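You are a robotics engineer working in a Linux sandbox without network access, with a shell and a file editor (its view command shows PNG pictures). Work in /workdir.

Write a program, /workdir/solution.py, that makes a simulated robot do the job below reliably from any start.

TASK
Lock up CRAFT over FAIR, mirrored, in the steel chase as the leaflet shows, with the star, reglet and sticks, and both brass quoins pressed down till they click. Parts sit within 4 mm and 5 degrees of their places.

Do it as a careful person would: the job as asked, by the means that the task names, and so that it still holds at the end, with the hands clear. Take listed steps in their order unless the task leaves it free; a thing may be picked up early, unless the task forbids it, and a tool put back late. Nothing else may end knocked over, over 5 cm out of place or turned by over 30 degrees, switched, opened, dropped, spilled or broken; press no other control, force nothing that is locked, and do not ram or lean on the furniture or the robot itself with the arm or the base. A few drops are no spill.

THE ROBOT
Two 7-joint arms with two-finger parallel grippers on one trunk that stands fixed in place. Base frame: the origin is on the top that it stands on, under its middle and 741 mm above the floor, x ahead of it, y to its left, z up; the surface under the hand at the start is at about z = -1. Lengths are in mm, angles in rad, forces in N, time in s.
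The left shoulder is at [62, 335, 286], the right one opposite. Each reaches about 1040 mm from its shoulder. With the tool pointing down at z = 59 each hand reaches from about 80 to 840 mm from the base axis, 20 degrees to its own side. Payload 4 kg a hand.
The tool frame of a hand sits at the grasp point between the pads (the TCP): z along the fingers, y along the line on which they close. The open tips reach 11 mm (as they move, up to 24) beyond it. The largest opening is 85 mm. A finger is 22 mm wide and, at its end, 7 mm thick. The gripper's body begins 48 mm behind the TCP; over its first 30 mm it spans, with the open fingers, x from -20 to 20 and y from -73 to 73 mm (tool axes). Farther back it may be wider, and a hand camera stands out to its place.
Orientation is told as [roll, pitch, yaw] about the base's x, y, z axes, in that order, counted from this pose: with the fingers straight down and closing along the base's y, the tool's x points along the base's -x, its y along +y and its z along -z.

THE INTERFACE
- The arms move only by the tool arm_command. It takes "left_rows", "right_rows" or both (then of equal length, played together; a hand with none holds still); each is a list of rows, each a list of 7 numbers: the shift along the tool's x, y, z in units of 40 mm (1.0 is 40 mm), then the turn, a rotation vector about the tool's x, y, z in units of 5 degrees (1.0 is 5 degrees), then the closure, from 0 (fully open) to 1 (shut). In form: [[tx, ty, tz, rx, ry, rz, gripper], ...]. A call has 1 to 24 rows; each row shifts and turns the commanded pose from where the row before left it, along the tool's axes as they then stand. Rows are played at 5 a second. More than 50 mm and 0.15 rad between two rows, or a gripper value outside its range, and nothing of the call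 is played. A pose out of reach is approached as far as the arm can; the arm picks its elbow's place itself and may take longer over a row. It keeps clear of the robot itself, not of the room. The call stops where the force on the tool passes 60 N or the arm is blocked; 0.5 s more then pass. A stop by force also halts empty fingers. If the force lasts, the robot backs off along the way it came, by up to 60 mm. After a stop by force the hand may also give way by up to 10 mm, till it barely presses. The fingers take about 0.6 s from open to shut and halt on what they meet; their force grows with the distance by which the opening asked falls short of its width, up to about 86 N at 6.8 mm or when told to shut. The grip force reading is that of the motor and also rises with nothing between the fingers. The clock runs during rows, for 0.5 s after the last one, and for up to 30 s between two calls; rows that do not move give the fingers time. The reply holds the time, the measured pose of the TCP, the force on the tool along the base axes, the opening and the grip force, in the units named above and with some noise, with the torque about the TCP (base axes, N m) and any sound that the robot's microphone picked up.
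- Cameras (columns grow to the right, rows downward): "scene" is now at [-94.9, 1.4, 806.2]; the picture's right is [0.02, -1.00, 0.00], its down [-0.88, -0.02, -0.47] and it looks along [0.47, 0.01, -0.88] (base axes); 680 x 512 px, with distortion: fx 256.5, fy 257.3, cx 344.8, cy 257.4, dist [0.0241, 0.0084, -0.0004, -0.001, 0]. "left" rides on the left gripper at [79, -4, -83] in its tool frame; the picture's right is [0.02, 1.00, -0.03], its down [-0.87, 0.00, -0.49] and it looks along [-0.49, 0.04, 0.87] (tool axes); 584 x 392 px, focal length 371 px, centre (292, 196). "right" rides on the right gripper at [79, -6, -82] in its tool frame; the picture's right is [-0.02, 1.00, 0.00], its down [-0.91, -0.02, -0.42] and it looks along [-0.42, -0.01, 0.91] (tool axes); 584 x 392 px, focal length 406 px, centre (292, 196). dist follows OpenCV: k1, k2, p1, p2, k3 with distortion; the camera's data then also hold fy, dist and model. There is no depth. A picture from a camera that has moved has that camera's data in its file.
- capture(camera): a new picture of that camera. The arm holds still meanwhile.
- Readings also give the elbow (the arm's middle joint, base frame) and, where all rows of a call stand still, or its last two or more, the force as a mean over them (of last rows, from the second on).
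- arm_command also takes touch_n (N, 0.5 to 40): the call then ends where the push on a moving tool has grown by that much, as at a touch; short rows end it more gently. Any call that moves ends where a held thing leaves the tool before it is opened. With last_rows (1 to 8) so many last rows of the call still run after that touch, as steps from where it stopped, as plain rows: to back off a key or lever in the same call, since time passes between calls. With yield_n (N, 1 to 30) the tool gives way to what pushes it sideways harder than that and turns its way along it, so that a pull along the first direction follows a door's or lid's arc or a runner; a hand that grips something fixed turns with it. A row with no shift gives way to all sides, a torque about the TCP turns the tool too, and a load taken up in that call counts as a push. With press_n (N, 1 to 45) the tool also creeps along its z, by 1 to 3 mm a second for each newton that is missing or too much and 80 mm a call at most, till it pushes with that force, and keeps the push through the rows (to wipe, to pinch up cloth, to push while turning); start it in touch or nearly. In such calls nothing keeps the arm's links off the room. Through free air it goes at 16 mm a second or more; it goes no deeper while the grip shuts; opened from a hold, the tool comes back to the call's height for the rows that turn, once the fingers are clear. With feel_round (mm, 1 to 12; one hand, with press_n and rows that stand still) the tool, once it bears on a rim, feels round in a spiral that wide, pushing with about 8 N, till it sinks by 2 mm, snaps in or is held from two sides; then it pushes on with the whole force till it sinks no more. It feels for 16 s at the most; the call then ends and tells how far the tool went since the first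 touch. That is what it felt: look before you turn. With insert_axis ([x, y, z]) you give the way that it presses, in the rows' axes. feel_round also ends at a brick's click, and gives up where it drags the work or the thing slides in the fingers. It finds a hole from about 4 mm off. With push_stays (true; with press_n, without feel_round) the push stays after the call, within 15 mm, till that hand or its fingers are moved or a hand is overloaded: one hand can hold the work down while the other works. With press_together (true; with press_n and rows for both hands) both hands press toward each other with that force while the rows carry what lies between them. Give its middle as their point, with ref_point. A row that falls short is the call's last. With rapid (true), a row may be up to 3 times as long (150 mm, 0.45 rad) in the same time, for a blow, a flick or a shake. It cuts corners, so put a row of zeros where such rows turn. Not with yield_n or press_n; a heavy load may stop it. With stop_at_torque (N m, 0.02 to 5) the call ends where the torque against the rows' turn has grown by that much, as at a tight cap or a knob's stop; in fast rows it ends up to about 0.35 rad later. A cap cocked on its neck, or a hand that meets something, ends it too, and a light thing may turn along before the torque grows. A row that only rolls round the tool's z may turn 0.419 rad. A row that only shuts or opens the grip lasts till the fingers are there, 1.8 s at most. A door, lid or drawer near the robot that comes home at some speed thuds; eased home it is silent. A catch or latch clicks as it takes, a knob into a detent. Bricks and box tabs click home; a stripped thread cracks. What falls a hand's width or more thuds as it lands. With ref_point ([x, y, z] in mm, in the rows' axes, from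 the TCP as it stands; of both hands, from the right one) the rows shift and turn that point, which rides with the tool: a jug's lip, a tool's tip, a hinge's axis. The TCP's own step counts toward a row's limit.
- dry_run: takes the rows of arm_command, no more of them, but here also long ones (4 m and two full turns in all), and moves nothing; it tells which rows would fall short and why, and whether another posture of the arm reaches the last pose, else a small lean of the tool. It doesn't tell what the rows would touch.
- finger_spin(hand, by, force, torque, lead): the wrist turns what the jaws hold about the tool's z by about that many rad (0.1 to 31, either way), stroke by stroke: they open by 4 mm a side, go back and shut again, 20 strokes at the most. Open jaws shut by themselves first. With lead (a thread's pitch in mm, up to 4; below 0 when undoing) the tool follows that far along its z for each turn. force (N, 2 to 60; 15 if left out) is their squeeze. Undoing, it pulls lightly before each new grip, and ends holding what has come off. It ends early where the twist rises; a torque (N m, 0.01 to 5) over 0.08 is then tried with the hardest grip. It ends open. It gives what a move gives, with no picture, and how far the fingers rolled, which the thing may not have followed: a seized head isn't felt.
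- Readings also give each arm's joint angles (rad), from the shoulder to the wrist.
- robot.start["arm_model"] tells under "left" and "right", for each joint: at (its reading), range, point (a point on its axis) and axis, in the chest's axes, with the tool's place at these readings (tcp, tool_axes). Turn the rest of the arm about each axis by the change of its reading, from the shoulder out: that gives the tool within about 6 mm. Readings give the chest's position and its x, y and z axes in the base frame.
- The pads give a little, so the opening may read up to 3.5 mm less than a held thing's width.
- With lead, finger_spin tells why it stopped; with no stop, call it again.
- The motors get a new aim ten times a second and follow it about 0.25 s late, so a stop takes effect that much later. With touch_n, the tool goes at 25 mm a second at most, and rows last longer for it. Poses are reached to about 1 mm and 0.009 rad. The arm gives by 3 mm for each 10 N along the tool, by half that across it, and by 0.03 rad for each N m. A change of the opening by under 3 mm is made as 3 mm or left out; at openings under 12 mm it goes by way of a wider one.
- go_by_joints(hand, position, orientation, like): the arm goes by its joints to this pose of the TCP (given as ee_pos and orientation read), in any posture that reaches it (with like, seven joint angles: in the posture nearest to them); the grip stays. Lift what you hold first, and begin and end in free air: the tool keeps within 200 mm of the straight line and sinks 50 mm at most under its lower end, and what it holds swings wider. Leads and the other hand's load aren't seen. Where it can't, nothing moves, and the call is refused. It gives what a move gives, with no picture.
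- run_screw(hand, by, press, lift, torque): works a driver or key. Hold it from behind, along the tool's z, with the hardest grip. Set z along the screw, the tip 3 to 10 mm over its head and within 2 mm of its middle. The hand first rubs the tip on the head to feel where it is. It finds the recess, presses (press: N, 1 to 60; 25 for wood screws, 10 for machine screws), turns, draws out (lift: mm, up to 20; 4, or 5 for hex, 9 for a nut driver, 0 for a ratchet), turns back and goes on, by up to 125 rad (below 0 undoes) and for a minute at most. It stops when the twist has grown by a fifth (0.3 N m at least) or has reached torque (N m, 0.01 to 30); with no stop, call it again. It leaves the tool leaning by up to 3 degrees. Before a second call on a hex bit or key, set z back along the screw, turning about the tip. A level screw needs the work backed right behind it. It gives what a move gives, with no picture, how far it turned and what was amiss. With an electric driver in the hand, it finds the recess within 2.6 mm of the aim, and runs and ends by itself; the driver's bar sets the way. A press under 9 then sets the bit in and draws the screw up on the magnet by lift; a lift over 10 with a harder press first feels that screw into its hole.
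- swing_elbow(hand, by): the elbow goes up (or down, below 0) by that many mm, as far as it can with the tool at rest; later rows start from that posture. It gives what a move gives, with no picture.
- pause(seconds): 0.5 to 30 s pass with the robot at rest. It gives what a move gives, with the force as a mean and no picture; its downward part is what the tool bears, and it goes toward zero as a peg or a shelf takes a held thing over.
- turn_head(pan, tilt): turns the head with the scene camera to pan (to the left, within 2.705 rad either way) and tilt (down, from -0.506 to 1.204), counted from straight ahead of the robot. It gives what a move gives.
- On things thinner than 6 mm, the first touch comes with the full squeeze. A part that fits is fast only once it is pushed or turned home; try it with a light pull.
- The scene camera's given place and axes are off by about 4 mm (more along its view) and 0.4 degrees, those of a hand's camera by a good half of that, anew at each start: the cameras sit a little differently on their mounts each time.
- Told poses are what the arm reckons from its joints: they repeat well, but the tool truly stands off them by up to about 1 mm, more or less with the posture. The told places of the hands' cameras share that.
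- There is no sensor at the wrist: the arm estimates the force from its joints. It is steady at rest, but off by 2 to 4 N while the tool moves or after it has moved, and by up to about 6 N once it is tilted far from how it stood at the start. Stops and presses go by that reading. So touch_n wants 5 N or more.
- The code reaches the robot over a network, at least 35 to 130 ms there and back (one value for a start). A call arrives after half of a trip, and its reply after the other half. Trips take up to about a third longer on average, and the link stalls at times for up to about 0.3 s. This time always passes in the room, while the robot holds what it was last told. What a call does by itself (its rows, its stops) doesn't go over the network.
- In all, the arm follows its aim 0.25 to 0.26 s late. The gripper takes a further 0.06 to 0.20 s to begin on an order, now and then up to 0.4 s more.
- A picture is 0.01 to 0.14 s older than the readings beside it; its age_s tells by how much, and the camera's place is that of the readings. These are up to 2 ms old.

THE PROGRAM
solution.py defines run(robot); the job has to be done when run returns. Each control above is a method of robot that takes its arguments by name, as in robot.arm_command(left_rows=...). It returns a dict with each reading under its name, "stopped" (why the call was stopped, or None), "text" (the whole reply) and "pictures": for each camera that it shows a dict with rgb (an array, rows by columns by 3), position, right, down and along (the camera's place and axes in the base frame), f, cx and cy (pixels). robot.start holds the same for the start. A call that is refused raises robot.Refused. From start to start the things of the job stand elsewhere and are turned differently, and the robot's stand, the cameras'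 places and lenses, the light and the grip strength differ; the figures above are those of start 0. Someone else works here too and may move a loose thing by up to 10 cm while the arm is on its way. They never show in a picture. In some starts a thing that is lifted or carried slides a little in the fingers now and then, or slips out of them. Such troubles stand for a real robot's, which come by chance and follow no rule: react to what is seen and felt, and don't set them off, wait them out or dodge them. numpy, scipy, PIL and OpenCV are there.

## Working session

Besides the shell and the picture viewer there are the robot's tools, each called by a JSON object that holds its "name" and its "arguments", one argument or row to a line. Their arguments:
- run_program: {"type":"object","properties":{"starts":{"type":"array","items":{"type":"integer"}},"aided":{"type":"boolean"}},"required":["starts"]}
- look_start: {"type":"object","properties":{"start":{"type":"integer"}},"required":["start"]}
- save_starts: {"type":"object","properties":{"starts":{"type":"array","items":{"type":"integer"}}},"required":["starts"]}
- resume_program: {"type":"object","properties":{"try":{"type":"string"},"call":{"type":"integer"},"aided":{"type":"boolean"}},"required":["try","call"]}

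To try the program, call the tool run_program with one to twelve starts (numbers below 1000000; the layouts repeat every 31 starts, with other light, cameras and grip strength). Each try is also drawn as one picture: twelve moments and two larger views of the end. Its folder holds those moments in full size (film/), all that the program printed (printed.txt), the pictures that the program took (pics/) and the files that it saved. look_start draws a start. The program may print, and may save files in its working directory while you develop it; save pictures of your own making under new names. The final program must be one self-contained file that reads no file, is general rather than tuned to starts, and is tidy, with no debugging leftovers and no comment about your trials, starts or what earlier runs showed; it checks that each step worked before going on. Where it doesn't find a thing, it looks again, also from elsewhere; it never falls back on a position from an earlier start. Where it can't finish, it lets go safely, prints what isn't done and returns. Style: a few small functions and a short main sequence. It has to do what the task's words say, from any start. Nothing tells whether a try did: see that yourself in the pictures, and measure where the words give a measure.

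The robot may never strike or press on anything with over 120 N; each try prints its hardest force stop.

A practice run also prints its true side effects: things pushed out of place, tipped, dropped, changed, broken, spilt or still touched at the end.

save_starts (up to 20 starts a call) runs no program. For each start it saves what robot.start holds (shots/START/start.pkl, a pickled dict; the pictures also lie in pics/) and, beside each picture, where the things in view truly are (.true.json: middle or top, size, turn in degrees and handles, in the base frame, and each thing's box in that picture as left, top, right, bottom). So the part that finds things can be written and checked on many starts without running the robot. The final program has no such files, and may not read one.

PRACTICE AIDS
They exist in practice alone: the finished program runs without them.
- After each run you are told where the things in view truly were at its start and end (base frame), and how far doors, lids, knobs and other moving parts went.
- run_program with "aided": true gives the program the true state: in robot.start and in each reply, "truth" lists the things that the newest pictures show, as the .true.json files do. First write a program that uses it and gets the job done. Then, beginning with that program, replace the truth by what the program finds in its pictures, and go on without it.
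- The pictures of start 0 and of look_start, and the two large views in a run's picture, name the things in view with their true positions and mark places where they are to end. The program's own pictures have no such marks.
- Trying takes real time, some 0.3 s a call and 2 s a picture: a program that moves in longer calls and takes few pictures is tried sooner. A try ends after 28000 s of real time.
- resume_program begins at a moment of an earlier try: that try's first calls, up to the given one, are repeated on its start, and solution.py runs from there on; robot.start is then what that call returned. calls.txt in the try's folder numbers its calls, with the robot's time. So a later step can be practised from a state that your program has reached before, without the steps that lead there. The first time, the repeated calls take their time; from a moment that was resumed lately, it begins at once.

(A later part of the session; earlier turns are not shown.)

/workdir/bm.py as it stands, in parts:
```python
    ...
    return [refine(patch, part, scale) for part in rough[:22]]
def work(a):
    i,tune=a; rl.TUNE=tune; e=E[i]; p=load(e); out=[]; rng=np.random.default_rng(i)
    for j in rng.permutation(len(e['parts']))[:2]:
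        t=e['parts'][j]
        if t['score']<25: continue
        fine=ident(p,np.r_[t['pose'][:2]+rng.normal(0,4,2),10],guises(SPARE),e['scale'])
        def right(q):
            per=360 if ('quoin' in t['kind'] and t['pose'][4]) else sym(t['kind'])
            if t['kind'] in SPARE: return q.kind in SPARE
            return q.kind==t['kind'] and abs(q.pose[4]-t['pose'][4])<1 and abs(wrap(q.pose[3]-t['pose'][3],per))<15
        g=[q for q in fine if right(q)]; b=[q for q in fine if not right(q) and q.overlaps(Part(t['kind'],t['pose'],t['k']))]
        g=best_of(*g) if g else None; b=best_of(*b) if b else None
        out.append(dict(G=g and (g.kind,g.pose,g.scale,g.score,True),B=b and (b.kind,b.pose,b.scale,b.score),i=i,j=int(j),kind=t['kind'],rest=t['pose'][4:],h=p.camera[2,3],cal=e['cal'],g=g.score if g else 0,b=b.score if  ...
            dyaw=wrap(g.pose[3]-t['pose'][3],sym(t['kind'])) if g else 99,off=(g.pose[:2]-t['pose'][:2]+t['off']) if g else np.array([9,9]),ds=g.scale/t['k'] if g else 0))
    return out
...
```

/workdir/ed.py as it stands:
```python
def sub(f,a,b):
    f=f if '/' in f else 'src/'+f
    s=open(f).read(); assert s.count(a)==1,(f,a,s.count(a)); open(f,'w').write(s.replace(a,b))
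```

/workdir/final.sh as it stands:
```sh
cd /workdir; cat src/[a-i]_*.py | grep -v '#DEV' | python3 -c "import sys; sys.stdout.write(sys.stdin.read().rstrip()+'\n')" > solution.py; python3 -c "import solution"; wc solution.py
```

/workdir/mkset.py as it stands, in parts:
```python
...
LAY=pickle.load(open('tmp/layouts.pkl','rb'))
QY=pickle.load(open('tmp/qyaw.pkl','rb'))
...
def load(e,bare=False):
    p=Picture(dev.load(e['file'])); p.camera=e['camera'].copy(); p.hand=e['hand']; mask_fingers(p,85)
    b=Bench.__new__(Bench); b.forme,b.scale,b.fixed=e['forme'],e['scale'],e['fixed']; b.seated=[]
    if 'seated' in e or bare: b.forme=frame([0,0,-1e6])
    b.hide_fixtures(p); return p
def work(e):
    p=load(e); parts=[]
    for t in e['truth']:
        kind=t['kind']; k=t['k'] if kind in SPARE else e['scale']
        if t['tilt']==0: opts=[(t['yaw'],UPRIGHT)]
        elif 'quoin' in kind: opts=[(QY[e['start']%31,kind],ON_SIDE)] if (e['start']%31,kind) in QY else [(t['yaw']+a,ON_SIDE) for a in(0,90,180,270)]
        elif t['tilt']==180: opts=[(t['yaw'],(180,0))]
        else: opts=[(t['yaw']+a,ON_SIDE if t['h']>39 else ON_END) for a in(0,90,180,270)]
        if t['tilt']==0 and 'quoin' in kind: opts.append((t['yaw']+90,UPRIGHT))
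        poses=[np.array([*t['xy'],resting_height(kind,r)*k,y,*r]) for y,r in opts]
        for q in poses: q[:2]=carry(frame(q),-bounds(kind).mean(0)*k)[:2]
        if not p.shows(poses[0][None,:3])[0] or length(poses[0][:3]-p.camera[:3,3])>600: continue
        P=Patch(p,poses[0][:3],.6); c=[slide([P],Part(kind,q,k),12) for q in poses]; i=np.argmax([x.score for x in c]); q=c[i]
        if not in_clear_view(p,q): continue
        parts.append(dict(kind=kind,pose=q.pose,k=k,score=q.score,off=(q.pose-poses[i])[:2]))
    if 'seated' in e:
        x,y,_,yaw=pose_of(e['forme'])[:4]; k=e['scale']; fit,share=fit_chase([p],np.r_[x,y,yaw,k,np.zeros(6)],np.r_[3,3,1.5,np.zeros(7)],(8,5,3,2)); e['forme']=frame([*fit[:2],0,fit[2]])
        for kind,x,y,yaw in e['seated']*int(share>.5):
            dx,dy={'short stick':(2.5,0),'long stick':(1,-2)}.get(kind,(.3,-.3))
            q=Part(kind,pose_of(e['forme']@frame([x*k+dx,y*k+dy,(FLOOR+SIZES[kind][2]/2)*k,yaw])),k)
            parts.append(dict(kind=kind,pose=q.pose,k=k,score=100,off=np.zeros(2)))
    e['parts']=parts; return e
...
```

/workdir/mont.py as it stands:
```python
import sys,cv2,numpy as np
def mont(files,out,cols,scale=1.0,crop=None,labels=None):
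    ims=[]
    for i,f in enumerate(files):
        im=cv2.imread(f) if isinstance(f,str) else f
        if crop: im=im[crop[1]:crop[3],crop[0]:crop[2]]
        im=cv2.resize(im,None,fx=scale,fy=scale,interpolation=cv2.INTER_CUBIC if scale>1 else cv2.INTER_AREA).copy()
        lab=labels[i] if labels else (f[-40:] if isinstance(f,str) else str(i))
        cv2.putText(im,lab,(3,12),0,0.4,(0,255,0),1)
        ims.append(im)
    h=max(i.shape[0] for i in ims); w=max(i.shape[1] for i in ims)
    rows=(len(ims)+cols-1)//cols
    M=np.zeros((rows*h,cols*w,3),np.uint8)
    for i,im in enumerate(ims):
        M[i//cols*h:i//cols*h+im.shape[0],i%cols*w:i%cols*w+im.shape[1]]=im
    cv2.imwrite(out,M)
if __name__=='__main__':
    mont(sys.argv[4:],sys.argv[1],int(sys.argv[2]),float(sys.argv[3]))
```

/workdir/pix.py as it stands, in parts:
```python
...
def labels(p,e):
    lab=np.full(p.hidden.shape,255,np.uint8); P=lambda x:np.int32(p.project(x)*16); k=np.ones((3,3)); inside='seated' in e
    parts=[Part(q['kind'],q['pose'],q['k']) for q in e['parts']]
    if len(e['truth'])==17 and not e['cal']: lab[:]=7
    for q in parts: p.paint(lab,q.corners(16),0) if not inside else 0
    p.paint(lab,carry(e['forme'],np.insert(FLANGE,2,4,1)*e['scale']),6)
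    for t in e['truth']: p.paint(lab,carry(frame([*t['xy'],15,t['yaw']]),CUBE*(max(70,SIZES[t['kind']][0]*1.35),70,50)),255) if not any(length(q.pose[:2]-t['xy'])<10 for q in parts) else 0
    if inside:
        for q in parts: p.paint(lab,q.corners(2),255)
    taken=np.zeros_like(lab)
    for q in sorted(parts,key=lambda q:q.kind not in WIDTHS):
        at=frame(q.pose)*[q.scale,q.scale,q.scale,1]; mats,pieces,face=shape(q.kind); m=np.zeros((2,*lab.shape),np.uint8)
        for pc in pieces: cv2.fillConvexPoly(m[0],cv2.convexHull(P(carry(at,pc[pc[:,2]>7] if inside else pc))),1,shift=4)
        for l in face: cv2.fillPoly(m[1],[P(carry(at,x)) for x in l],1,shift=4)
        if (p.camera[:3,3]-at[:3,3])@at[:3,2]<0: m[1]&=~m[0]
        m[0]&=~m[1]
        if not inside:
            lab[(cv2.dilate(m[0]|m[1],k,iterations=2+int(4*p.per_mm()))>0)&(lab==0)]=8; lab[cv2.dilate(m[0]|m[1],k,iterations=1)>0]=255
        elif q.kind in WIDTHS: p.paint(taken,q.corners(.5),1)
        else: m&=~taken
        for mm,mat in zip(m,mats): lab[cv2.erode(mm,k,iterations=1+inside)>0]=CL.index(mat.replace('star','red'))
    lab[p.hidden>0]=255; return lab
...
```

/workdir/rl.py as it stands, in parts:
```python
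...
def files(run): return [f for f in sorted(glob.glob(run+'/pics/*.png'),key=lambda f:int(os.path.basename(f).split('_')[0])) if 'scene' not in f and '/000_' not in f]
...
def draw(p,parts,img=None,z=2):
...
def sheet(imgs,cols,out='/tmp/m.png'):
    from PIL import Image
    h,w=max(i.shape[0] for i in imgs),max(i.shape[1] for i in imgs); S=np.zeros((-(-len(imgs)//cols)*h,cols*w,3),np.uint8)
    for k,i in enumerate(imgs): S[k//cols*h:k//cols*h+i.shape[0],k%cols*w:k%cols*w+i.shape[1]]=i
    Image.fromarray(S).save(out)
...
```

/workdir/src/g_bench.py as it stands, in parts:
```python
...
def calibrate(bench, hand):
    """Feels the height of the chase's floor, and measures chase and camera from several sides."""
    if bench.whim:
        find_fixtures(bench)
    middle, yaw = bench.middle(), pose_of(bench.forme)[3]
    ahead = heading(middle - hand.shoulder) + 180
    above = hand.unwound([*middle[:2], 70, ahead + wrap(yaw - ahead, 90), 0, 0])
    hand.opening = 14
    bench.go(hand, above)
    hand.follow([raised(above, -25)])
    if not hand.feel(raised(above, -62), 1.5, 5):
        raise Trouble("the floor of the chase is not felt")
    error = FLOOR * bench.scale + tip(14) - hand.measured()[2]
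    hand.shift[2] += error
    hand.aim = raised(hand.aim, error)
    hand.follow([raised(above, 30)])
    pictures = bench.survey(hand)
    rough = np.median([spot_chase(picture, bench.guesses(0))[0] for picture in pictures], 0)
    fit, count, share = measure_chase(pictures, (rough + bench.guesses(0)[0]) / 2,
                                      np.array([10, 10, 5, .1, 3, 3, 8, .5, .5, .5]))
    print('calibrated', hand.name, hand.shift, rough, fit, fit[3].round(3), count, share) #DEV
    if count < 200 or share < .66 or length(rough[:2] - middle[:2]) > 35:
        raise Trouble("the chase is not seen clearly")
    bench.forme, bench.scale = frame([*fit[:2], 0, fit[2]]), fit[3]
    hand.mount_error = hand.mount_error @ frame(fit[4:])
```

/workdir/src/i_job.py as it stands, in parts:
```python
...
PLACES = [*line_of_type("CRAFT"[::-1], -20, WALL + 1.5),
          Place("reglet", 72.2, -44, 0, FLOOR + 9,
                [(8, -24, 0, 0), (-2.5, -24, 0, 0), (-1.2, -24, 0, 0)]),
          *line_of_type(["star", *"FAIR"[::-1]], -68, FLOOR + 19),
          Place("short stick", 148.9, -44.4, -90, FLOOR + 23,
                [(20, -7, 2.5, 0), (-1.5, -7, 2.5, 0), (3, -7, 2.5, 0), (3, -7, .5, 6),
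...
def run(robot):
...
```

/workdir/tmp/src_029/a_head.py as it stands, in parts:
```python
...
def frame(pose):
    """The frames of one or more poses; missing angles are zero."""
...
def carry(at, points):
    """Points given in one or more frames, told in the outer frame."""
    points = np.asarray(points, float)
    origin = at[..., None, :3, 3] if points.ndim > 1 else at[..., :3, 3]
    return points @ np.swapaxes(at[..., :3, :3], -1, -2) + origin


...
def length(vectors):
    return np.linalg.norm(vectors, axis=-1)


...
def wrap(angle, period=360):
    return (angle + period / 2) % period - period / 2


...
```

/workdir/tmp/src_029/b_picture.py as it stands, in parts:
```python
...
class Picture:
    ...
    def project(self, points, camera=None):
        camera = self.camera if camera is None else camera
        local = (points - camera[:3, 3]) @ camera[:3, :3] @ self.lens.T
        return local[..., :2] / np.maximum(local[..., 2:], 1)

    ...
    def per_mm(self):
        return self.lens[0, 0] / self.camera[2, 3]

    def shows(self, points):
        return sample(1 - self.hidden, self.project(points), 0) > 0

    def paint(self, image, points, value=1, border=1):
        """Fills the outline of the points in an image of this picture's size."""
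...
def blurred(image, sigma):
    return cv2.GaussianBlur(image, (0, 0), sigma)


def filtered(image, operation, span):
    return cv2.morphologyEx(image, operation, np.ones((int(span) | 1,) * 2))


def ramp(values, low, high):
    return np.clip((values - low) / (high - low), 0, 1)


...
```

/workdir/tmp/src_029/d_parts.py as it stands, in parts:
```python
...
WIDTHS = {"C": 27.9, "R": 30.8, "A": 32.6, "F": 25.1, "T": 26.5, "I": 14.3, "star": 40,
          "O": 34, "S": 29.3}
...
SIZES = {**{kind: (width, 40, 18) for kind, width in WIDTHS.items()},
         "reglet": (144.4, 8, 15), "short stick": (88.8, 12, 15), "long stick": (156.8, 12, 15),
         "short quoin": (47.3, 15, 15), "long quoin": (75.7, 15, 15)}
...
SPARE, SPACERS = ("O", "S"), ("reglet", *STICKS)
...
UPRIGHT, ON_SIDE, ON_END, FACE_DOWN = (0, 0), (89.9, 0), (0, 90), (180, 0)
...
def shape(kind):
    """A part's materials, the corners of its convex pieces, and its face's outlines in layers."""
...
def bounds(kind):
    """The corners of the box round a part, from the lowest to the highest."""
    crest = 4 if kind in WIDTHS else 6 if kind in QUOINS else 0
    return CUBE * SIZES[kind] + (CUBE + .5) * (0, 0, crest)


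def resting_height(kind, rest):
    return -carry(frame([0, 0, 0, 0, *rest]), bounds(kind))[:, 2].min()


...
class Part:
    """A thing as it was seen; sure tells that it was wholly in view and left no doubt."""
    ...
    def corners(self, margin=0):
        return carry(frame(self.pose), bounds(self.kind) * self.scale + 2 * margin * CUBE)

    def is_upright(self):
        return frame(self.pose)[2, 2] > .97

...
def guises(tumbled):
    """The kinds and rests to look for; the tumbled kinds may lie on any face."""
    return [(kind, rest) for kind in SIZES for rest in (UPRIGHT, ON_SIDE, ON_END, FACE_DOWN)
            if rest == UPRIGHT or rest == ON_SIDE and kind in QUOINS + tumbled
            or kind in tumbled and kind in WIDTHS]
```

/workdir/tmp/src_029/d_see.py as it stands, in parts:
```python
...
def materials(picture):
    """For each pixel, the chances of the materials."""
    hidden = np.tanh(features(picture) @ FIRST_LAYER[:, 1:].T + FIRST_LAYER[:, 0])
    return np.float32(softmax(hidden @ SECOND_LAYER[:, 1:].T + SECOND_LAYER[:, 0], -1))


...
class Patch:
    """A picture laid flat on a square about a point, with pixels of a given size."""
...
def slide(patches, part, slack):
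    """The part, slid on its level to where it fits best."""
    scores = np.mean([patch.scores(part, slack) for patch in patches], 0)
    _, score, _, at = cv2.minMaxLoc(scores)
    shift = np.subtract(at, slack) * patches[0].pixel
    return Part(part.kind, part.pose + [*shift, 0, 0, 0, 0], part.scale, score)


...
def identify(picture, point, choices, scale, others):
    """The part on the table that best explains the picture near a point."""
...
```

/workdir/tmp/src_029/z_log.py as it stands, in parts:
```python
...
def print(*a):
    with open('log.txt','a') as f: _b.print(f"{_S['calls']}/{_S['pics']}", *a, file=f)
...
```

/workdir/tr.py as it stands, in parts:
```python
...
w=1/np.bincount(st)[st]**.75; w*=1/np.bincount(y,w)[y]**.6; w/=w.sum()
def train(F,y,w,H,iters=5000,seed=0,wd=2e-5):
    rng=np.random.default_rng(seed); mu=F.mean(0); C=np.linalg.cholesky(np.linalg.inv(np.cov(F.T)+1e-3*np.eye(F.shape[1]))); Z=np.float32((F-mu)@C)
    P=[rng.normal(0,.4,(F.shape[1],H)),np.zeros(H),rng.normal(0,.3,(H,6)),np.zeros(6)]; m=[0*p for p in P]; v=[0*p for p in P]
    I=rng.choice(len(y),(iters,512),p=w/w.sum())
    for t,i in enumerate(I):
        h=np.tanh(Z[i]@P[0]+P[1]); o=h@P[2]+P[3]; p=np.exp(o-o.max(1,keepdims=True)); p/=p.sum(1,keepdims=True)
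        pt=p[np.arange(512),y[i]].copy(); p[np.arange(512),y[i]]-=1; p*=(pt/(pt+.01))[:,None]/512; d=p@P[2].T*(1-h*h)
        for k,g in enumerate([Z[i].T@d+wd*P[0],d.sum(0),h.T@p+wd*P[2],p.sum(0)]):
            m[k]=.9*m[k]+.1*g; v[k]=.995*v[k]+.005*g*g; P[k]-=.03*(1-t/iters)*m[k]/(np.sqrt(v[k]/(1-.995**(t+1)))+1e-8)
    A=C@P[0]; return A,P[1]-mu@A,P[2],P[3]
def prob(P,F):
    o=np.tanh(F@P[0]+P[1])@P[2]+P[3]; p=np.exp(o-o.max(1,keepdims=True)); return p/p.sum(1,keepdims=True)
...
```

```bash
cd /workdir && sh final.sh >/dev/null; for r in runs/036_*; do echo $r $(grep -h 'calibrated\|failed\|CRASH' $r/log.txt | sed 's/\] \[.*\] /] /; s/calibrated//' | cut -c1-50); done
cat > mkset2.py <<'E'
import os; os.environ['OPENBLAS_NUM_THREADS']='1'
from mkset import *
def options(t,s,k):
    kind=t['kind']
    if t['tilt']==0: opts=[(t['yaw'],UPRIGHT)]
    elif 'quoin' in kind: opts=[(QY[s%31,kind],ON_SIDE)] if (s%31,kind) in QY else [(t['yaw']+a,ON_SIDE) for a in(0,90,180,270)]
    elif t['tilt']==180: opts=[(t['yaw'],(180,0))]
    else: opts=[(t['yaw']+a,ON_SIDE if t['h']>39 else ON_END) for a in(0,90,180,270)]
    if t['tilt']==0 and 'quoin' in kind: opts.append((t['yaw']+90,UPRIGHT))
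    poses=[np.array([*t['xy'],resting_height(kind,r)*k,y,*r]) for y,r in opts]
    for q in poses: q[:2]=carry(frame(q),-bounds(kind).mean(0)*k)[:2]
    return poses
def sunrun(run):
    s=int(run.split('start')[-1]); L=LAY[s%31]; E=[]; seen={}
    for m,f in zip(pickle.load(open(run+'/meta.pkl','rb')),files(run)):
        e=dict(file=f,start=s,camera=m['camera'],hand=m['hand'],gap=85,forme=L['forme'],scale=L['k'],fixed=m['fixed'],truth=list(L['parts']),cal=True,sun=True,parts=[])
        if len(E)<12: e['camera']=m['camera']@pickle.load(open(run+'/meta.pkl','rb'))[-1]['cal'][m['name']=='right'][1]
        if s==190: e['truth'].append(dict(kind='short quoin',xy=np.array([940,-86.]),yaw=-81,tilt=90,k=1))
        p=load(e); E.append(e)
        for j,t in enumerate(L['parts']):
            if s==190 and t['kind']=='short quoin': continue
            k=t['k'] if t['kind'] in SPARE else L['k']; poses=options(t,s,k)
            px=p.project(Part(t['kind'],poses[0],k).corners(3))
            if not p.shows(Part(t['kind'],poses[0],k).corners(1)).all() or length(poses[0][:3]-p.camera[:3,3])>600: continue
            P=Patch(p,poses[0][:3],.6); seen.setdefault(j,[]).append((e,k,poses,[slide([P],Part(t['kind'],q,k),2) for q in poses]))
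    for j,views in seen.items():
        i=np.argmax(np.sum([[q.score for q in v[3]] for v in views],0))
        for e,k,poses,c in views: e['parts'].append(dict(kind=c[i].kind,pose=(c[i].pose+poses[i])/2,k=k,score=c[i].score,off=(c[i].pose-poses[i])[:2]/2))
    return E
def more(run):
    s=int(run.split('start')[-1]); L=LAY[s%31]; left=list(L['parts']); out=[]; log=open(run+'/log.txt').read(); ok=set()
    for n,kind,x,y,sc in re.findall(r'/(\d+) +CHECK ([a-zA-Z ]+) \[ *(\S+) +(\S+) +.*\] (-?\d+)',log):
        if abs(float(x))<2 and abs(float(y))<2 and int(sc)>60: ok.add((int(n),kind))
    for n,(m,f) in enumerate(zip(pickle.load(open(run+'/meta.pkl','rb')),files(run)),1):
        d=len(m.get('seated',[])); base=dict(file=f,start=s,camera=m['camera'],hand=m['hand'],gap=85,forme=m['forme'],scale=L['k'],fixed=m['fixed'],cal=True)
        if d<11 and (n,PLACES[d].kind) in ok:
            if d%2==s%2: out.append(work(dict(base,truth=[],seated=[(q.kind,q.x,q.y,q.yaw) for q in PLACES[:d+1]])))
        elif m['grip']:
            c=(m['hand']@np.linalg.inv(m['grip'][1]))[:2,3]; left=[q for q in left if not (length(q['xy']-c)<15)]
        elif m['gap']>80 and n>12 and n%2: out.append(work(dict(base,truth=left+[dict(kind=k,xy=p[:2],yaw=p[3],tilt=0,k=z) for k,p,z,_,_ in m['loose'] if k in SIZES and abs(p[4:]).sum()<1 and abs(p[2]-resting_height(k,UPRIGHT)*m['scale']-.5)<.01])))
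    return out
if __name__=='__main__':
    cv2.setNumThreads(1)
    with Pool(2) as pool:
        S=sum(pool.map(sunrun,sorted(glob.glob('runs/03[36]_*'))),[]); pickle.dump(S,open('tmp/sun.pkl','wb')); print(len(S),sum(len(e['parts']) for e in S),flush=True)
        runs={int(r.split('start')[-1]):r for r in sorted(glob.glob('runs/019_*')+glob.glob('runs/02[346]_*')) if os.path.exists(r+'/meta.pkl')}
        M=sum(pool.map(more,list(runs.values())),[]); pickle.dump(M,open('tmp/more.pkl','wb')); print(len(M),sum(len(e['parts']) for e in M),np.percentile([q['score'] for e in M for q in e['parts']],[1,3,10,50]))
E
sed -i 's/fit,share=fit_chase(\[p\]/fit,_,share=fit_chase([p]/' mkset.py; time python3 mkset2.py
```

```text
runs/036_start10 35/6 left [0. 0. 4.87] 0.972 329 0.8308080808 64/12 right [0. 0. 5.17] 0.979 329 0.85454545
runs/036_start1024 35/6 left [0. 0. 4.34] 1.008 380 0.8675799086 64/12 right [0. 0. 4.31] 1.008 352 0.91428571
runs/036_start108 35/6 left [0. 0. 2.97] 0.978 371 0.8299776286 63/12 right [0. 0. 2.79] 0.98 319 0.839473684
runs/036_start135 36/6 left [0. 0. 7.18] 1.065 409 0.9211711711 66/12 right [0. 0. 7.34] 1.068 340 0.93150684
runs/036_start184 35/6 left [0. 0. 9.95] 1.058 364 0.8584905660 63/12 right [ 0. 0. 10.01] 1.059 308 0.85318
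runs/036_start260 35/6 left [0. 0. 5.89] 1.054 365 0.9125 63/12 right [0. 0. 6.1] 1.059 386 0.90398126463
runs/036_start347 36/6 left [0. 0. 9.2] 1.041 320 0.9065155807365 64/12 right [0. 0. 9.54] 1.038 347 0.92042440
596 1715
667 1352 [-182.86   89.94  100.    132.04]
real	2m16.106s
user	4m10.610s
sys	0m2.113s
```

```bash
cd /workdir && cat > ev.py <<'E'
import os; os.environ['OPENBLAS_NUM_THREADS']='1'
from mkset import *
import rl
SUN=pickle.load(open('tmp/sun.pkl','rb'))
OLD=[e for e in pickle.load(open('tmp/set.pkl','rb'))+pickle.load(open('tmp/more.pkl','rb')) if e['parts'] and min(q['score'] for q in e['parts'])>25]
SYM={'star':90,'I':180,'O':180,'S':180}
def sym(k): return SYM.get(k,360 if k in WIDTHS else 180)
def contrast(e):
    p=load(e); out=[]
    for t in e['parts']:
        z=np.zeros_like(p.hidden); q=Part(t['kind'],t['pose'],t['k']); p.paint(z,q.corners(25),1); p.paint(z,q.corners(3),0); v=p.rgb.mean(2)[(z>0)&(p.hidden==0)]
        out.append((np.percentile(v,90),np.percentile(v,90)/np.percentile(v,10)))
    return out
if not os.path.exists('tmp/cases.pkl'):
    rng=np.random.default_rng(0)
    a=[('sun',i,j) for i,e in enumerate(SUN) for j,(hi,c) in enumerate(contrast(e)) if hi>215 or (c>1.7 and hi>170)]
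    b=[('old',i,j) for i,e in enumerate(OLD) if 'seated' not in e and e['cal'] for j in range(len(e['parts']))]
    print(len(a),len(b)); pickle.dump([a[i] for i in sorted(rng.permutation(len(a))[:420])]+[b[i] for i in sorted(rng.permutation(len(b))[:260])],open('tmp/cases.pkl','wb'))
CASES=pickle.load(open('tmp/cases.pkl','rb'))
NETS={}
def use(s):
    if NETS: rl.FIRST_LAYER,rl.SECOND_LAYER=NETS.get(s,NETS[None])
def case(c):
    e=(SUN if c[0]=='sun' else OLD)[c[1]]; t=e['parts'][c[2]]; use(e['start'] if c[0]=='sun' else None); p=load(e); rng=np.random.default_rng(c[1])
    T=Part(t['kind'],t['pose'],t['k']); per=p.per_mm()
    marks=blurred(filtered((1-materials(p)[...,0])*(1-p.hidden),cv2.MORPH_OPEN,4*per),10*per); z=np.zeros_like(p.hidden); p.paint(z,T.corners(),1)
    q=identify(p,np.r_[t['pose'][:2]+rng.normal(0,3,2),10],guises(SPARE+(t['kind'],)),e['scale'],[])
    pr=360 if ('quoin' in t['kind'] and t['pose'][4]) else sym(t['kind']); dy=abs(wrap(q.pose[3]-t['pose'][3],pr)); off=length(q.pose[:2]-t['pose'][:2]+t['off'])
    right=(q.kind in SPARE and off<15) if t['kind'] in SPARE else q.kind==t['kind'] and abs(q.pose[4:]-t['pose'][4:]).sum()<1 and dy<15 and off<8
    return dict(c=c,start=e['start'],kind=t['kind'],mark=marks[z>0].max(),right=right,sure=bool(q.sure),off=off,dy=dy,margin=q.score/max(q.second,1),q=(q.kind,q.pose,q.scale,q.score,q.sure),close=length(t['pose'][:3]-p.camera[:3,3])<330)
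def evaluate(tag,step=1):
    cv2.setNumThreads(1); t=time.time()
    with Pool(2) as pool: R=pool.map(case,CASES[::step],4)
    for g in('sun','old'):
        for sp in(False,True):
            r=[x for x in R if x['c'][0]==g and (x['kind'] in SPARE)==sp]; ok=[x for x in r if x['right'] and x['close']]
            print(tag,g,'spare' if sp else 'need ',len(r),'nomark',sum(x['mark']<.2 for x in r),'wrong',sum(not x['right'] for x in r),'wrong&sure',sum(not x['right'] and x['sure'] for x in r),'unsure',sum(x['right'] and not x['sure'] for x in r),*(() if sp else ('off',np.percentile([x['off'] for x in ok],[50,90,99]),'yaw',np.percentile([x['dy'] for x in ok],[50,90,99]),'marg',np.percentile([x['margin'] for x in ok],[10,50]))),flush=True)
    pickle.dump(R,open(f'tmp/R_{tag}.pkl','wb')); print(round(time.time()-t)); return R
if __name__=='__main__': evaluate(sys.argv[1])
E
python3 ev.py base
```

```text
1015 1556
base sun need  364 nomark 6 wrong 58 wrong&sure 24 unsure 41 off [1.01 1.91 2.77] yaw [0.5  1.   2.15] marg [1.15 1.41]
base sun spare 56 nomark 0 wrong 10 wrong&sure 2 unsure 4
base old need  241 nomark 0 wrong 10 wrong&sure 9 unsure 1 off [0.98 2.3  4.22] yaw [0.5 1.  1.5] marg [1.2  1.43]
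base old spare 19 nomark 0 wrong 0 wrong&sure 0 unsure 0
234
```

```bash
cd /workdir && cat > evv.py <<'E'
from ev import *
R=pickle.load(open(f'tmp/R_{sys.argv[1]}.pkl','rb')); imgs=[]
for x in R:
    if eval(sys.argv[2]):
        c=x['c']; e=(SUN if c[0]=='sun' else OLD)[c[1]]; t=e['parts'][c[2]]; p=load(e); z=1.6/p.per_mm()
        i=draw(p,[Part(*x['q'])],z=z); u=p.project(t['pose'][:3])*z; i=cv2.getRectSubPix(i,(230,230),tuple(map(float,u)))
        cv2.putText(i,f"{c[0]}{e['start']} {t['kind']}{t['pose'][4]:.0f}",(2,14),0,.5,(0,255,0),2); cv2.putText(i,f"{x['q'][0]} {x['q'][1][4]:.0f},{x['q'][1][5]:.0f} dy{x['dy']:.0f} m{x['margin']:.2f}",(2,224),0,.45,(255,0,0),1); imgs.append(i)
print(len(imgs)); sheet(imgs[:40],8)
E
python3 evv.py base "not x['right'] and x['sure']"
```

```text
35
```

View /tmp/m.png

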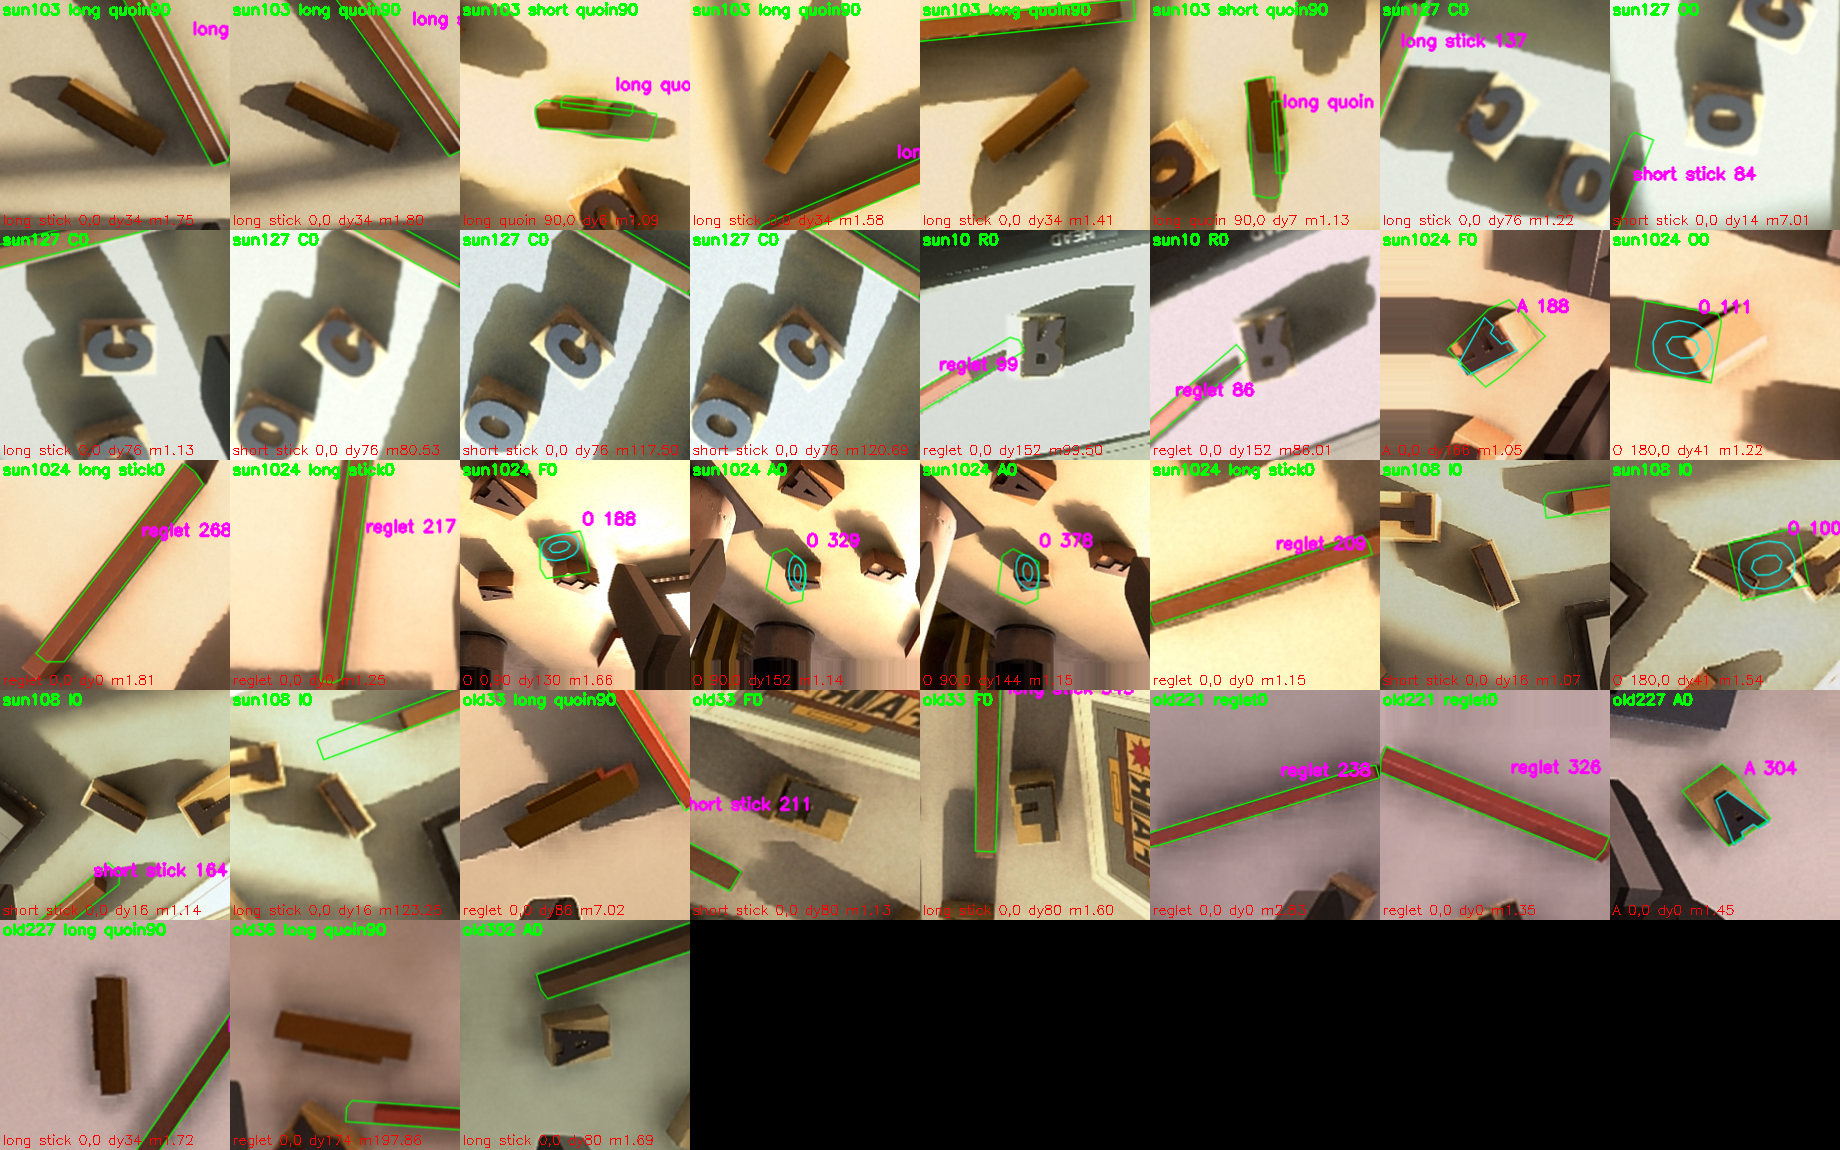

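```bash
cd /workdir && python3 - <<'E'
from ed import sub
sub('./ev.py',"e['scale'],[])","e['scale'],[Part(o['kind'],options(o,e['start'],e['scale'])[0],e['scale']) for o in e['truth'] if length(o['xy']-t['pose'][:2])>15 and (o['kind'] in SPACERS or o['kind'] in WIDTHS and o['tilt']==0)])")
sub('./ev.py',"from mkset import *","from mkset2 import *")
sub('./pix.py',"q.corners(16)","q.corners(40 if 'sun' in e else 16)")
E
cat > pix2.py <<'E'
from ev import *
from pix import labels
def allfeat(picture):
    r, g, b = np.moveaxis(np.log(blurred(picture.rgb, .8) + 8), -1, 0); k=picture.per_mm()
    plain = np.dstack([4.5 - g, r - g, g - b]); s=blurred(plain,1.2)
    wide, narrow = (plain - filtered(s, cv2.MORPH_OPEN, span * k) for span in (65, 16))
    w=np.float32(ramp(picture.rgb.max(2),225,190))[...,None]*np.float32(ramp(picture.rgb.max(2),40,70))[...,None]*np.float32(ramp(plain[...,1]+plain[...,2],.8,.5))[...,None]+1e-3
    small=lambda a,sg:cv2.resize(blurred(cv2.resize(a,None,fx=.125,fy=.125,interpolation=cv2.INTER_AREA),sg/8),a.shape[1::-1]).reshape(a.shape)
    return np.dstack([plain, wide, narrow, blurred(wide, 5 * k),                       # 0 1 2 3
        plain-np.median(plain[::4,::4],(0,1)),                                        # 4
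        plain-filtered(s,cv2.MORPH_DILATE,16*k),                                      # 5
        plain-filtered(s,cv2.MORPH_CLOSE,24*k),                                       # 6
        plain-small(plain*w,40*k)/small(w,40*k),                                      # 7
        plain-filtered(s,cv2.MORPH_ERODE,16*k),                                       # 8
        plain-small(plain,20*k),                                                      # 9
        blurred(np.abs(plain-blurred(plain,2*k)),4*k)*4])                             # 10
def work(e):
    p=load(e,True); lab=labels(p,e); F=allfeat(p); rng=np.random.default_rng(0); out=[np.zeros((0,F.shape[2]+3))]
    for c in range(9):
        f=F[lab==c]
        if len(f): f=f[rng.permutation(len(f))[:int(len(f)**.5*[3,4,4,4,4,4,1,1,6][c]*.4)]]; out.append(np.c_[f,np.tile([c*(c<6),e['start'],1 if 'seated' in e else 2 if 'sun' in e else 0],(len(f),1))])
    return np.float32(np.vstack(out))
if __name__=='__main__':
    cv2.setNumThreads(1)
    with Pool(2) as pool: X=np.vstack(pool.map(work,OLD+[e for e in SUN if e['parts']],8))
    np.save('tmp/X2.npy',X); print(X.shape,np.bincount(X[:,-3].astype(int)),np.bincount(X[:,-1].astype(int)))
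E
time python3 pix2.py
cat > tr2.py <<'E'
import os; os.environ['OPENBLAS_NUM_THREADS']='1'
import numpy as np,sys
from multiprocessing import Pool
src=open('tr.py').read(); exec(src[src.index('def train'):src.index("if __name__")])
X=np.load('tmp/X2.npy'); y,st,g=X[:,-3:].T.astype(int); key=st*3+g
w=1/np.bincount(key)[key]**.75
for k,share in enumerate((.48,.12,.4)): w[g==k]*=share/w[g==k].sum()
w*=1/np.bincount(y,w)[y]**.6; w/=w.sum()
FOLDS=[[392,103,108,190,260],[127,28,184,135],[1024,10,194,347]]
def cols(groups): return [3*k+i for k in groups for i in range(3)]
def held(f): return np.isin(st,FOLDS[f])|((st%3==f)&~np.isin(st,sum(FOLDS,[])))
def cv(a):
    groups,H=a; F=X[:,cols(groups)]; L=np.zeros(len(y))
    for f in range(3):
        m=held(f); P=train(F[~m],y[~m],w[~m],H,8000,0,1e-4); L[m]=-np.log(prob(P,F[m])[np.arange(m.sum()),y[m]]+.01)
    print(groups,H,[round(float(np.average(L[g==k],weights=w[g==k])),3) for k in range(3)],flush=True)
if __name__=='__main__':
    with Pool(2) as p: p.map(cv,eval(sys.argv[1]),1)
E
time python3 tr2.py "[([0,1,2,3],12),([0,1,2,3],24)]+[([0,1,2,3,k],24) for k in range(4,11)]+[(list(range(11)),24),(list(range(11)),48)]"
```

```text
(892067, 36) [603128  98221  91803  27192  40039  31684] [494316  48810 348941]
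[0, 1, 2, 3] 12 [0.11, 0.139, 0.334]
[0, 1, 2, 3] 24 [0.101, 0.123, 0.33]
[0, 1, 2, 3, 4] 24 [0.094, 0.104, 0.327]
[0, 1, 2, 3, 5] 24 [0.067, 0.117, 0.289]
[0, 1, 2, 3, 6] 24 [0.084, 0.104, 0.286]
[0, 1, 2, 3, 7] 24 [0.087, 0.106, 0.342]
[0, 1, 2, 3, 8] 24 [0.087, 0.124, 0.313]
[0, 1, 2, 3, 9] 24 [0.081, 0.099, 0.317]
[0, 1, 2, 3, 10] 24 [0.078, 0.103, 0.282]
[0, 1, 2, 3, 4, 5, 6, 7, 8, 9, 10] 24 [0.041, 0.081, 0.288]
[0, 1, 2, 3, 4, 5, 6, 7, 8, 9, 10] 48 [0.035, 0.089, 0.254]
real	1m29.508s
user	2m30.457s
sys	0m24.140s

real	0m51.877s
user	1m30.071s
sys	0m2.987s
```

```bash
cd /workdir && cat > aug.py <<'E'
from ev import *
from scipy.spatial import ConvexHull
def camera_aug(p,rng):
    x=p.rgb/255; m=x.mean(2,keepdims=True); x=np.clip(m+(x-m)*np.exp(rng.normal(0,.15)),0,1)**np.exp(rng.normal(0,.15))*np.exp(rng.normal(0,.05,3)+rng.normal(-.02,.06))
    p.rgb=np.float32(np.clip(x*255,0,255))
def sun_aug(p,e,rng):
    el,az=np.radians(rng.uniform(14,45)),rng.uniform(0,6.3); s=np.array([np.cos(el)*np.cos(az),np.cos(el)*np.sin(az),np.sin(el)])
    lit=np.full(p.hidden.shape,50,np.uint8); P=lambda x:np.int32(p.project(x)*16); drop=lambda x,z:x-s*(x[:,2:]-z)/s[2]
    fill=lambda x,v:cv2.fillConvexPoly(lit,cv2.convexHull(P(x)),int(v),shift=4); body=np.zeros_like(lit); ink=np.zeros_like(lit)
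    parts=[Part(q['kind'],q['pose'],q['k']) for q in e['parts']]
    for q in parts: fill(np.r_[drop(q.corners(),0),q.corners()*(1,1,0)],0)
    for q in parts:
        at=frame(q.pose)*[q.scale,q.scale,q.scale,1]; _,pieces,face=shape(q.kind)
        for pc in pieces[::1 if q.is_upright() else -1]:
            x=carry(at,pc); h=ConvexHull(x); cv2.fillConvexPoly(body,cv2.convexHull(P(x)),1,shift=4)
            for tri,eq in zip(h.simplices,h.equations):
                if eq[:3]@p.camera[:3,3]+eq[3]>0: fill(x[tri],min(255,50*max(0,eq[:3]@s)/s[2]))
        if face and q.is_upright():
            top=[carry(at,l) for l in face[1]]; z=top[0][0,2]-4*q.scale
            for a in np.linspace(0,1,5): cv2.fillPoly(lit,[P(drop(x-(0,0,4*q.scale*a),z)) for x in top],0,shift=4); cv2.fillPoly(lit,[P(x-(0,0,4*a)) for x in top],15,shift=4)
            cv2.fillPoly(lit,[P(x) for x in top],50,shift=4); cv2.fillPoly(ink,[P(x) for x in top],1,shift=4)
    n=cv2.resize(np.float32(rng.normal(.7,1,(3,4))),lit.shape[::-1],interpolation=cv2.INTER_CUBIC); patch=ramp(n,0,rng.uniform(.03,.3))
    L=(blurred(np.float32(lit)/50,rng.uniform(.6,1.1))*patch)[...,None]; g=np.exp(rng.uniform(.6,2.6)); warm=rng.uniform(-.1,.45); col=np.exp(warm*np.array([.6,0,-1]))
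    x=(p.rgb/255)**2.2; sheen=blurred(np.float32((body|ink)*(lit==50)),.8)[...,None]*np.median(x)*rng.uniform(0,1)**3*.15
    x=(x*(1+g*L*col)+sheen*g*L*col)/(1+g*patch.mean()*col)**rng.uniform(0,.55)
    k=rng.uniform(1.5,4); x=np.clip(1.05*x/(1+x**k)**(1/k),0,1)
    p.rgb=np.float32(x**(1/2.2)*255+rng.normal(0,1,x.shape))
if __name__=='__main__':
    rng=np.random.default_rng(1); I=[]; C=[e for e in OLD if 'seated' not in e and len(e['parts'])>1 and e['cal']]
    for i in rng.permutation(len(C))[:12]:
        p=load(C[i],True); sun_aug(p,C[i],rng); camera_aug(p,rng); I.append(draw(p,[],z=.7))
    sheet(I,4)
E
python3 aug.py
```

```text
(no output)
```

View /tmp/m.png

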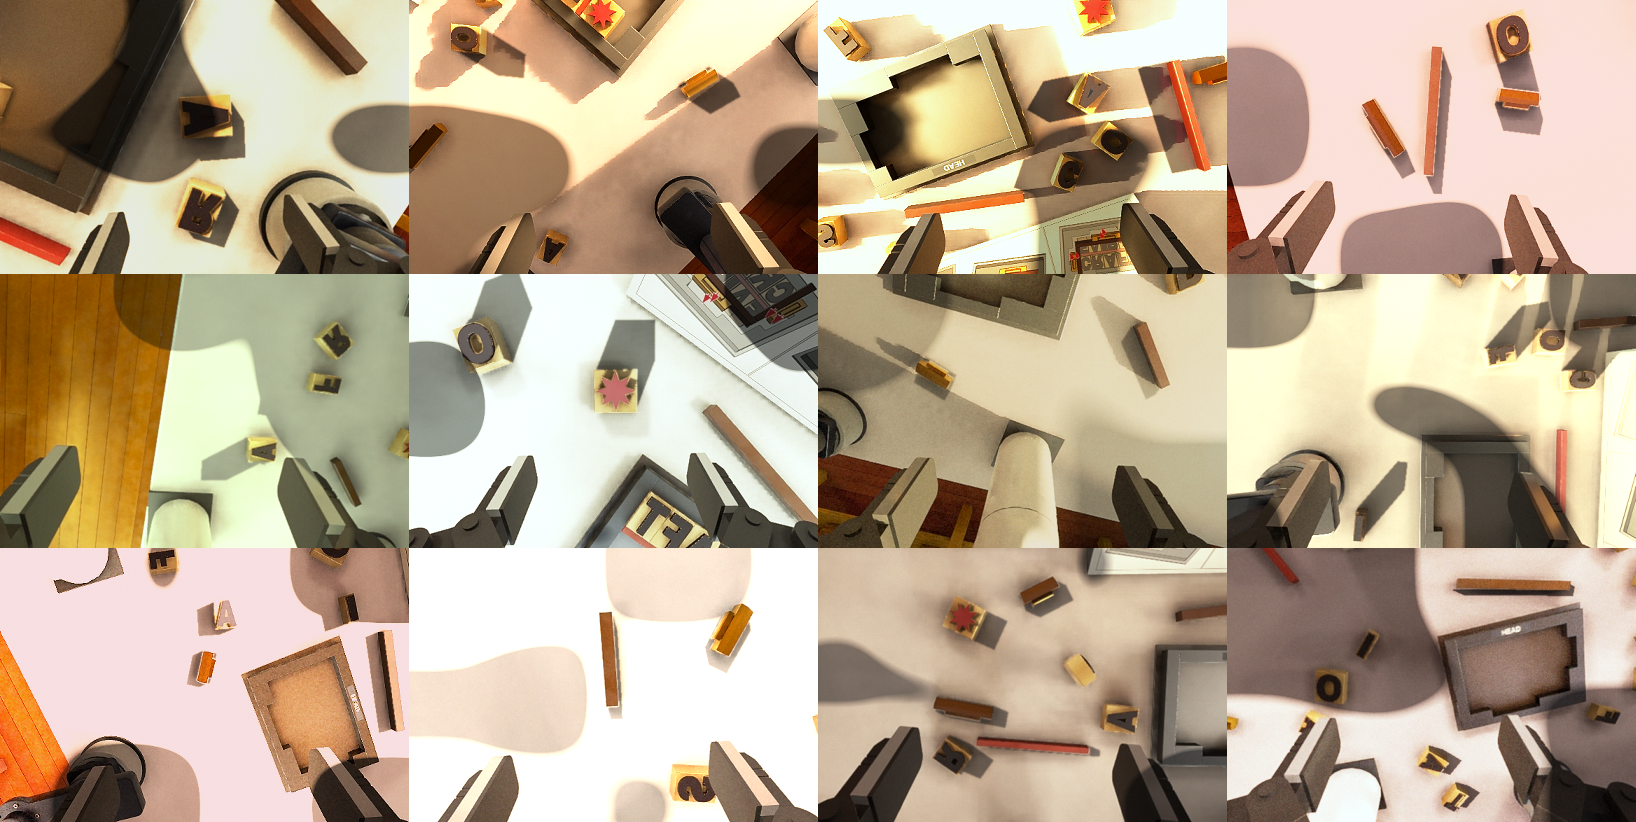

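```bash
cd /workdir && python3 - <<'E'
from ed import sub
sub('./aug.py',"**rng.uniform(0,.55)","**rng.uniform(.25,.9)")
sub('./pix2.py',"from ev import *","from aug import *")
sub('./pix2.py',"""def work(e):
    p=load(e,True); lab=labels(p,e); F=allfeat(p); rng=np.random.default_rng(0); out""","""def work(a):
    n,(e,mode)=a; rng=np.random.default_rng(n); p=load(e,True); lab=labels(p,dict(e,sun=1) if mode==3 else e)
    if mode==3: sun_aug(p,e,rng)
    if mode: camera_aug(p,rng)
    F=allfeat(p); out""")
sub('./pix2.py',"1 if 'seated' in e else 2","mode if mode else 1 if 'seated' in e else 2")
sub('./pix2.py',"pool.map(work,OLD+[e for e in SUN if e['parts']],8)","pool.map(work,list(enumerate([(e,0) for e in OLD]+[(e,3) for e in OLD if 'seated' not in e and e['start'] not in(10,28,33,108,127,135,184,190,194,103,260,264,276,290,295)]+[(e,1) for e in OLD if 'seated' in e]+[(e,m) for e in SUN if e['parts'] for m in(0,4)])),8)")
sub('./tr2.py',"key=st*3+g","key=st*5+g")
sub('./tr2.py',"(.48,.12,.4)","eval(os.environ.get('SH','(.33,.12,.15,.25,.15)'))")
E
time python3 pix2.py; time python3 tr2.py "[([0,1,2,3],24),([0,1,2,3,5,6,10],24),([0,1,2,3,5,6,10],40),([0,1,5,6,10],32),([0,1,3,5,6,10],32),([0,1,2,5,6,10],32),([0,1,5,6,9,10],32),([0,1,5,6,8,10],32),([0,1,4,5,6,10],32),([0,1,5,6,7,10],32),(list(range(11)),32),(list(range(11)),64)]"
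```

```text
(1785045, 36) [1237855  186282  174257   52186   75429   59036] [494316  97620 348941 495227 348941]
[0, 1, 2, 3] 24 [0.099, 0.137, 0.292]
[0, 1, 2, 3, 5, 6, 10] 24 [0.053, 0.115, 0.209]
[0, 1, 5, 6, 10] 32 [0.065, 0.136, 0.254]
[0, 1, 2, 3, 5, 6, 10] 40 [0.049, 0.101, 0.2]
[0, 1, 2, 5, 6, 10] 32 [0.054, 0.112, 0.218]
[0, 1, 3, 5, 6, 10] 32 [0.06, 0.113, 0.235]
[0, 1, 5, 6, 9, 10] 32 [0.052, 0.113, 0.226]
[0, 1, 5, 6, 8, 10] 32 [0.06, 0.113, 0.231]
[0, 1, 5, 6, 7, 10] 32 [0.058, 0.09, 0.256]
[0, 1, 4, 5, 6, 10] 32 [0.06, 0.112, 0.251]
[0, 1, 2, 3, 4, 5, 6, 7, 8, 9, 10] 32 [0.035, 0.078, 0.194]
[0, 1, 2, 3, 4, 5, 6, 7, 8, 9, 10] 64 [0.031, 0.062, 0.188]
real	3m6.452s
user	5m24.263s
sys	0m40.759s

real	0m59.185s
user	1m46.536s
sys	0m6.584s
```

```bash
cd /workdir && cat > ev2.py <<'E'
from tr2 import *
import ev, rl, pix2
groups,H=eval(sys.argv[2]); F=X[:,cols(groups)]
def fit(f):
    m=held(f) if f<3 else np.zeros(len(y),bool); P=train(F[~m],y[~m],w[~m],H,20000,0,1e-4); return np.float32(np.c_[P[1],P[0].T]),np.float32(np.c_[P[3],P[2].T])
with Pool(2) as p: N=p.map(fit,range(4))
ev.NETS.update({s:N[f] for f in range(3) for s in FOLDS[f]}); ev.NETS[None]=N[3]
import pickle; pickle.dump((groups,ev.NETS),open(f'tmp/nets_{sys.argv[1]}.pkl','wb'))
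rl.features=lambda p:pix2.allfeat(p)[...,cols(groups)]
ev.evaluate(sys.argv[1])
E
python3 ev.py base; python3 ev2.py a "[0,1,2,3,5,6,10],32"
```

```text
base sun need  364 nomark 6 wrong 46 wrong&sure 10 unsure 46 off [1.03 1.91 2.74] yaw [0.5  1.   2.09] marg [1.14 1.41]
base sun spare 56 nomark 0 wrong 9 wrong&sure 1 unsure 5
base old need  241 nomark 0 wrong 5 wrong&sure 4 unsure 1 off [0.98 2.3  4.22] yaw [0.5 1.  1.5] marg [1.2  1.43]
base old spare 19 nomark 0 wrong 0 wrong&sure 0 unsure 0
214
a sun need  364 nomark 0 wrong 17 wrong&sure 7 unsure 31 off [0.99 1.8  3.09] yaw [0.5 1.  2. ] marg [1.14 1.41]
a sun spare 56 nomark 0 wrong 2 wrong&sure 0 unsure 9
a old need  241 nomark 0 wrong 5 wrong&sure 5 unsure 2 off [0.95 2.16 4.  ] yaw [0.5 1.  1.5] marg [1.19 1.45]
a old spare 19 nomark 0 wrong 0 wrong&sure 0 unsure 0
235
```

```bash
cd /workdir && python3 evv.py a "not x['right'] or (not x['sure'] and x['close'] and x['kind'] not in SPARE)"
```

```text
32
```

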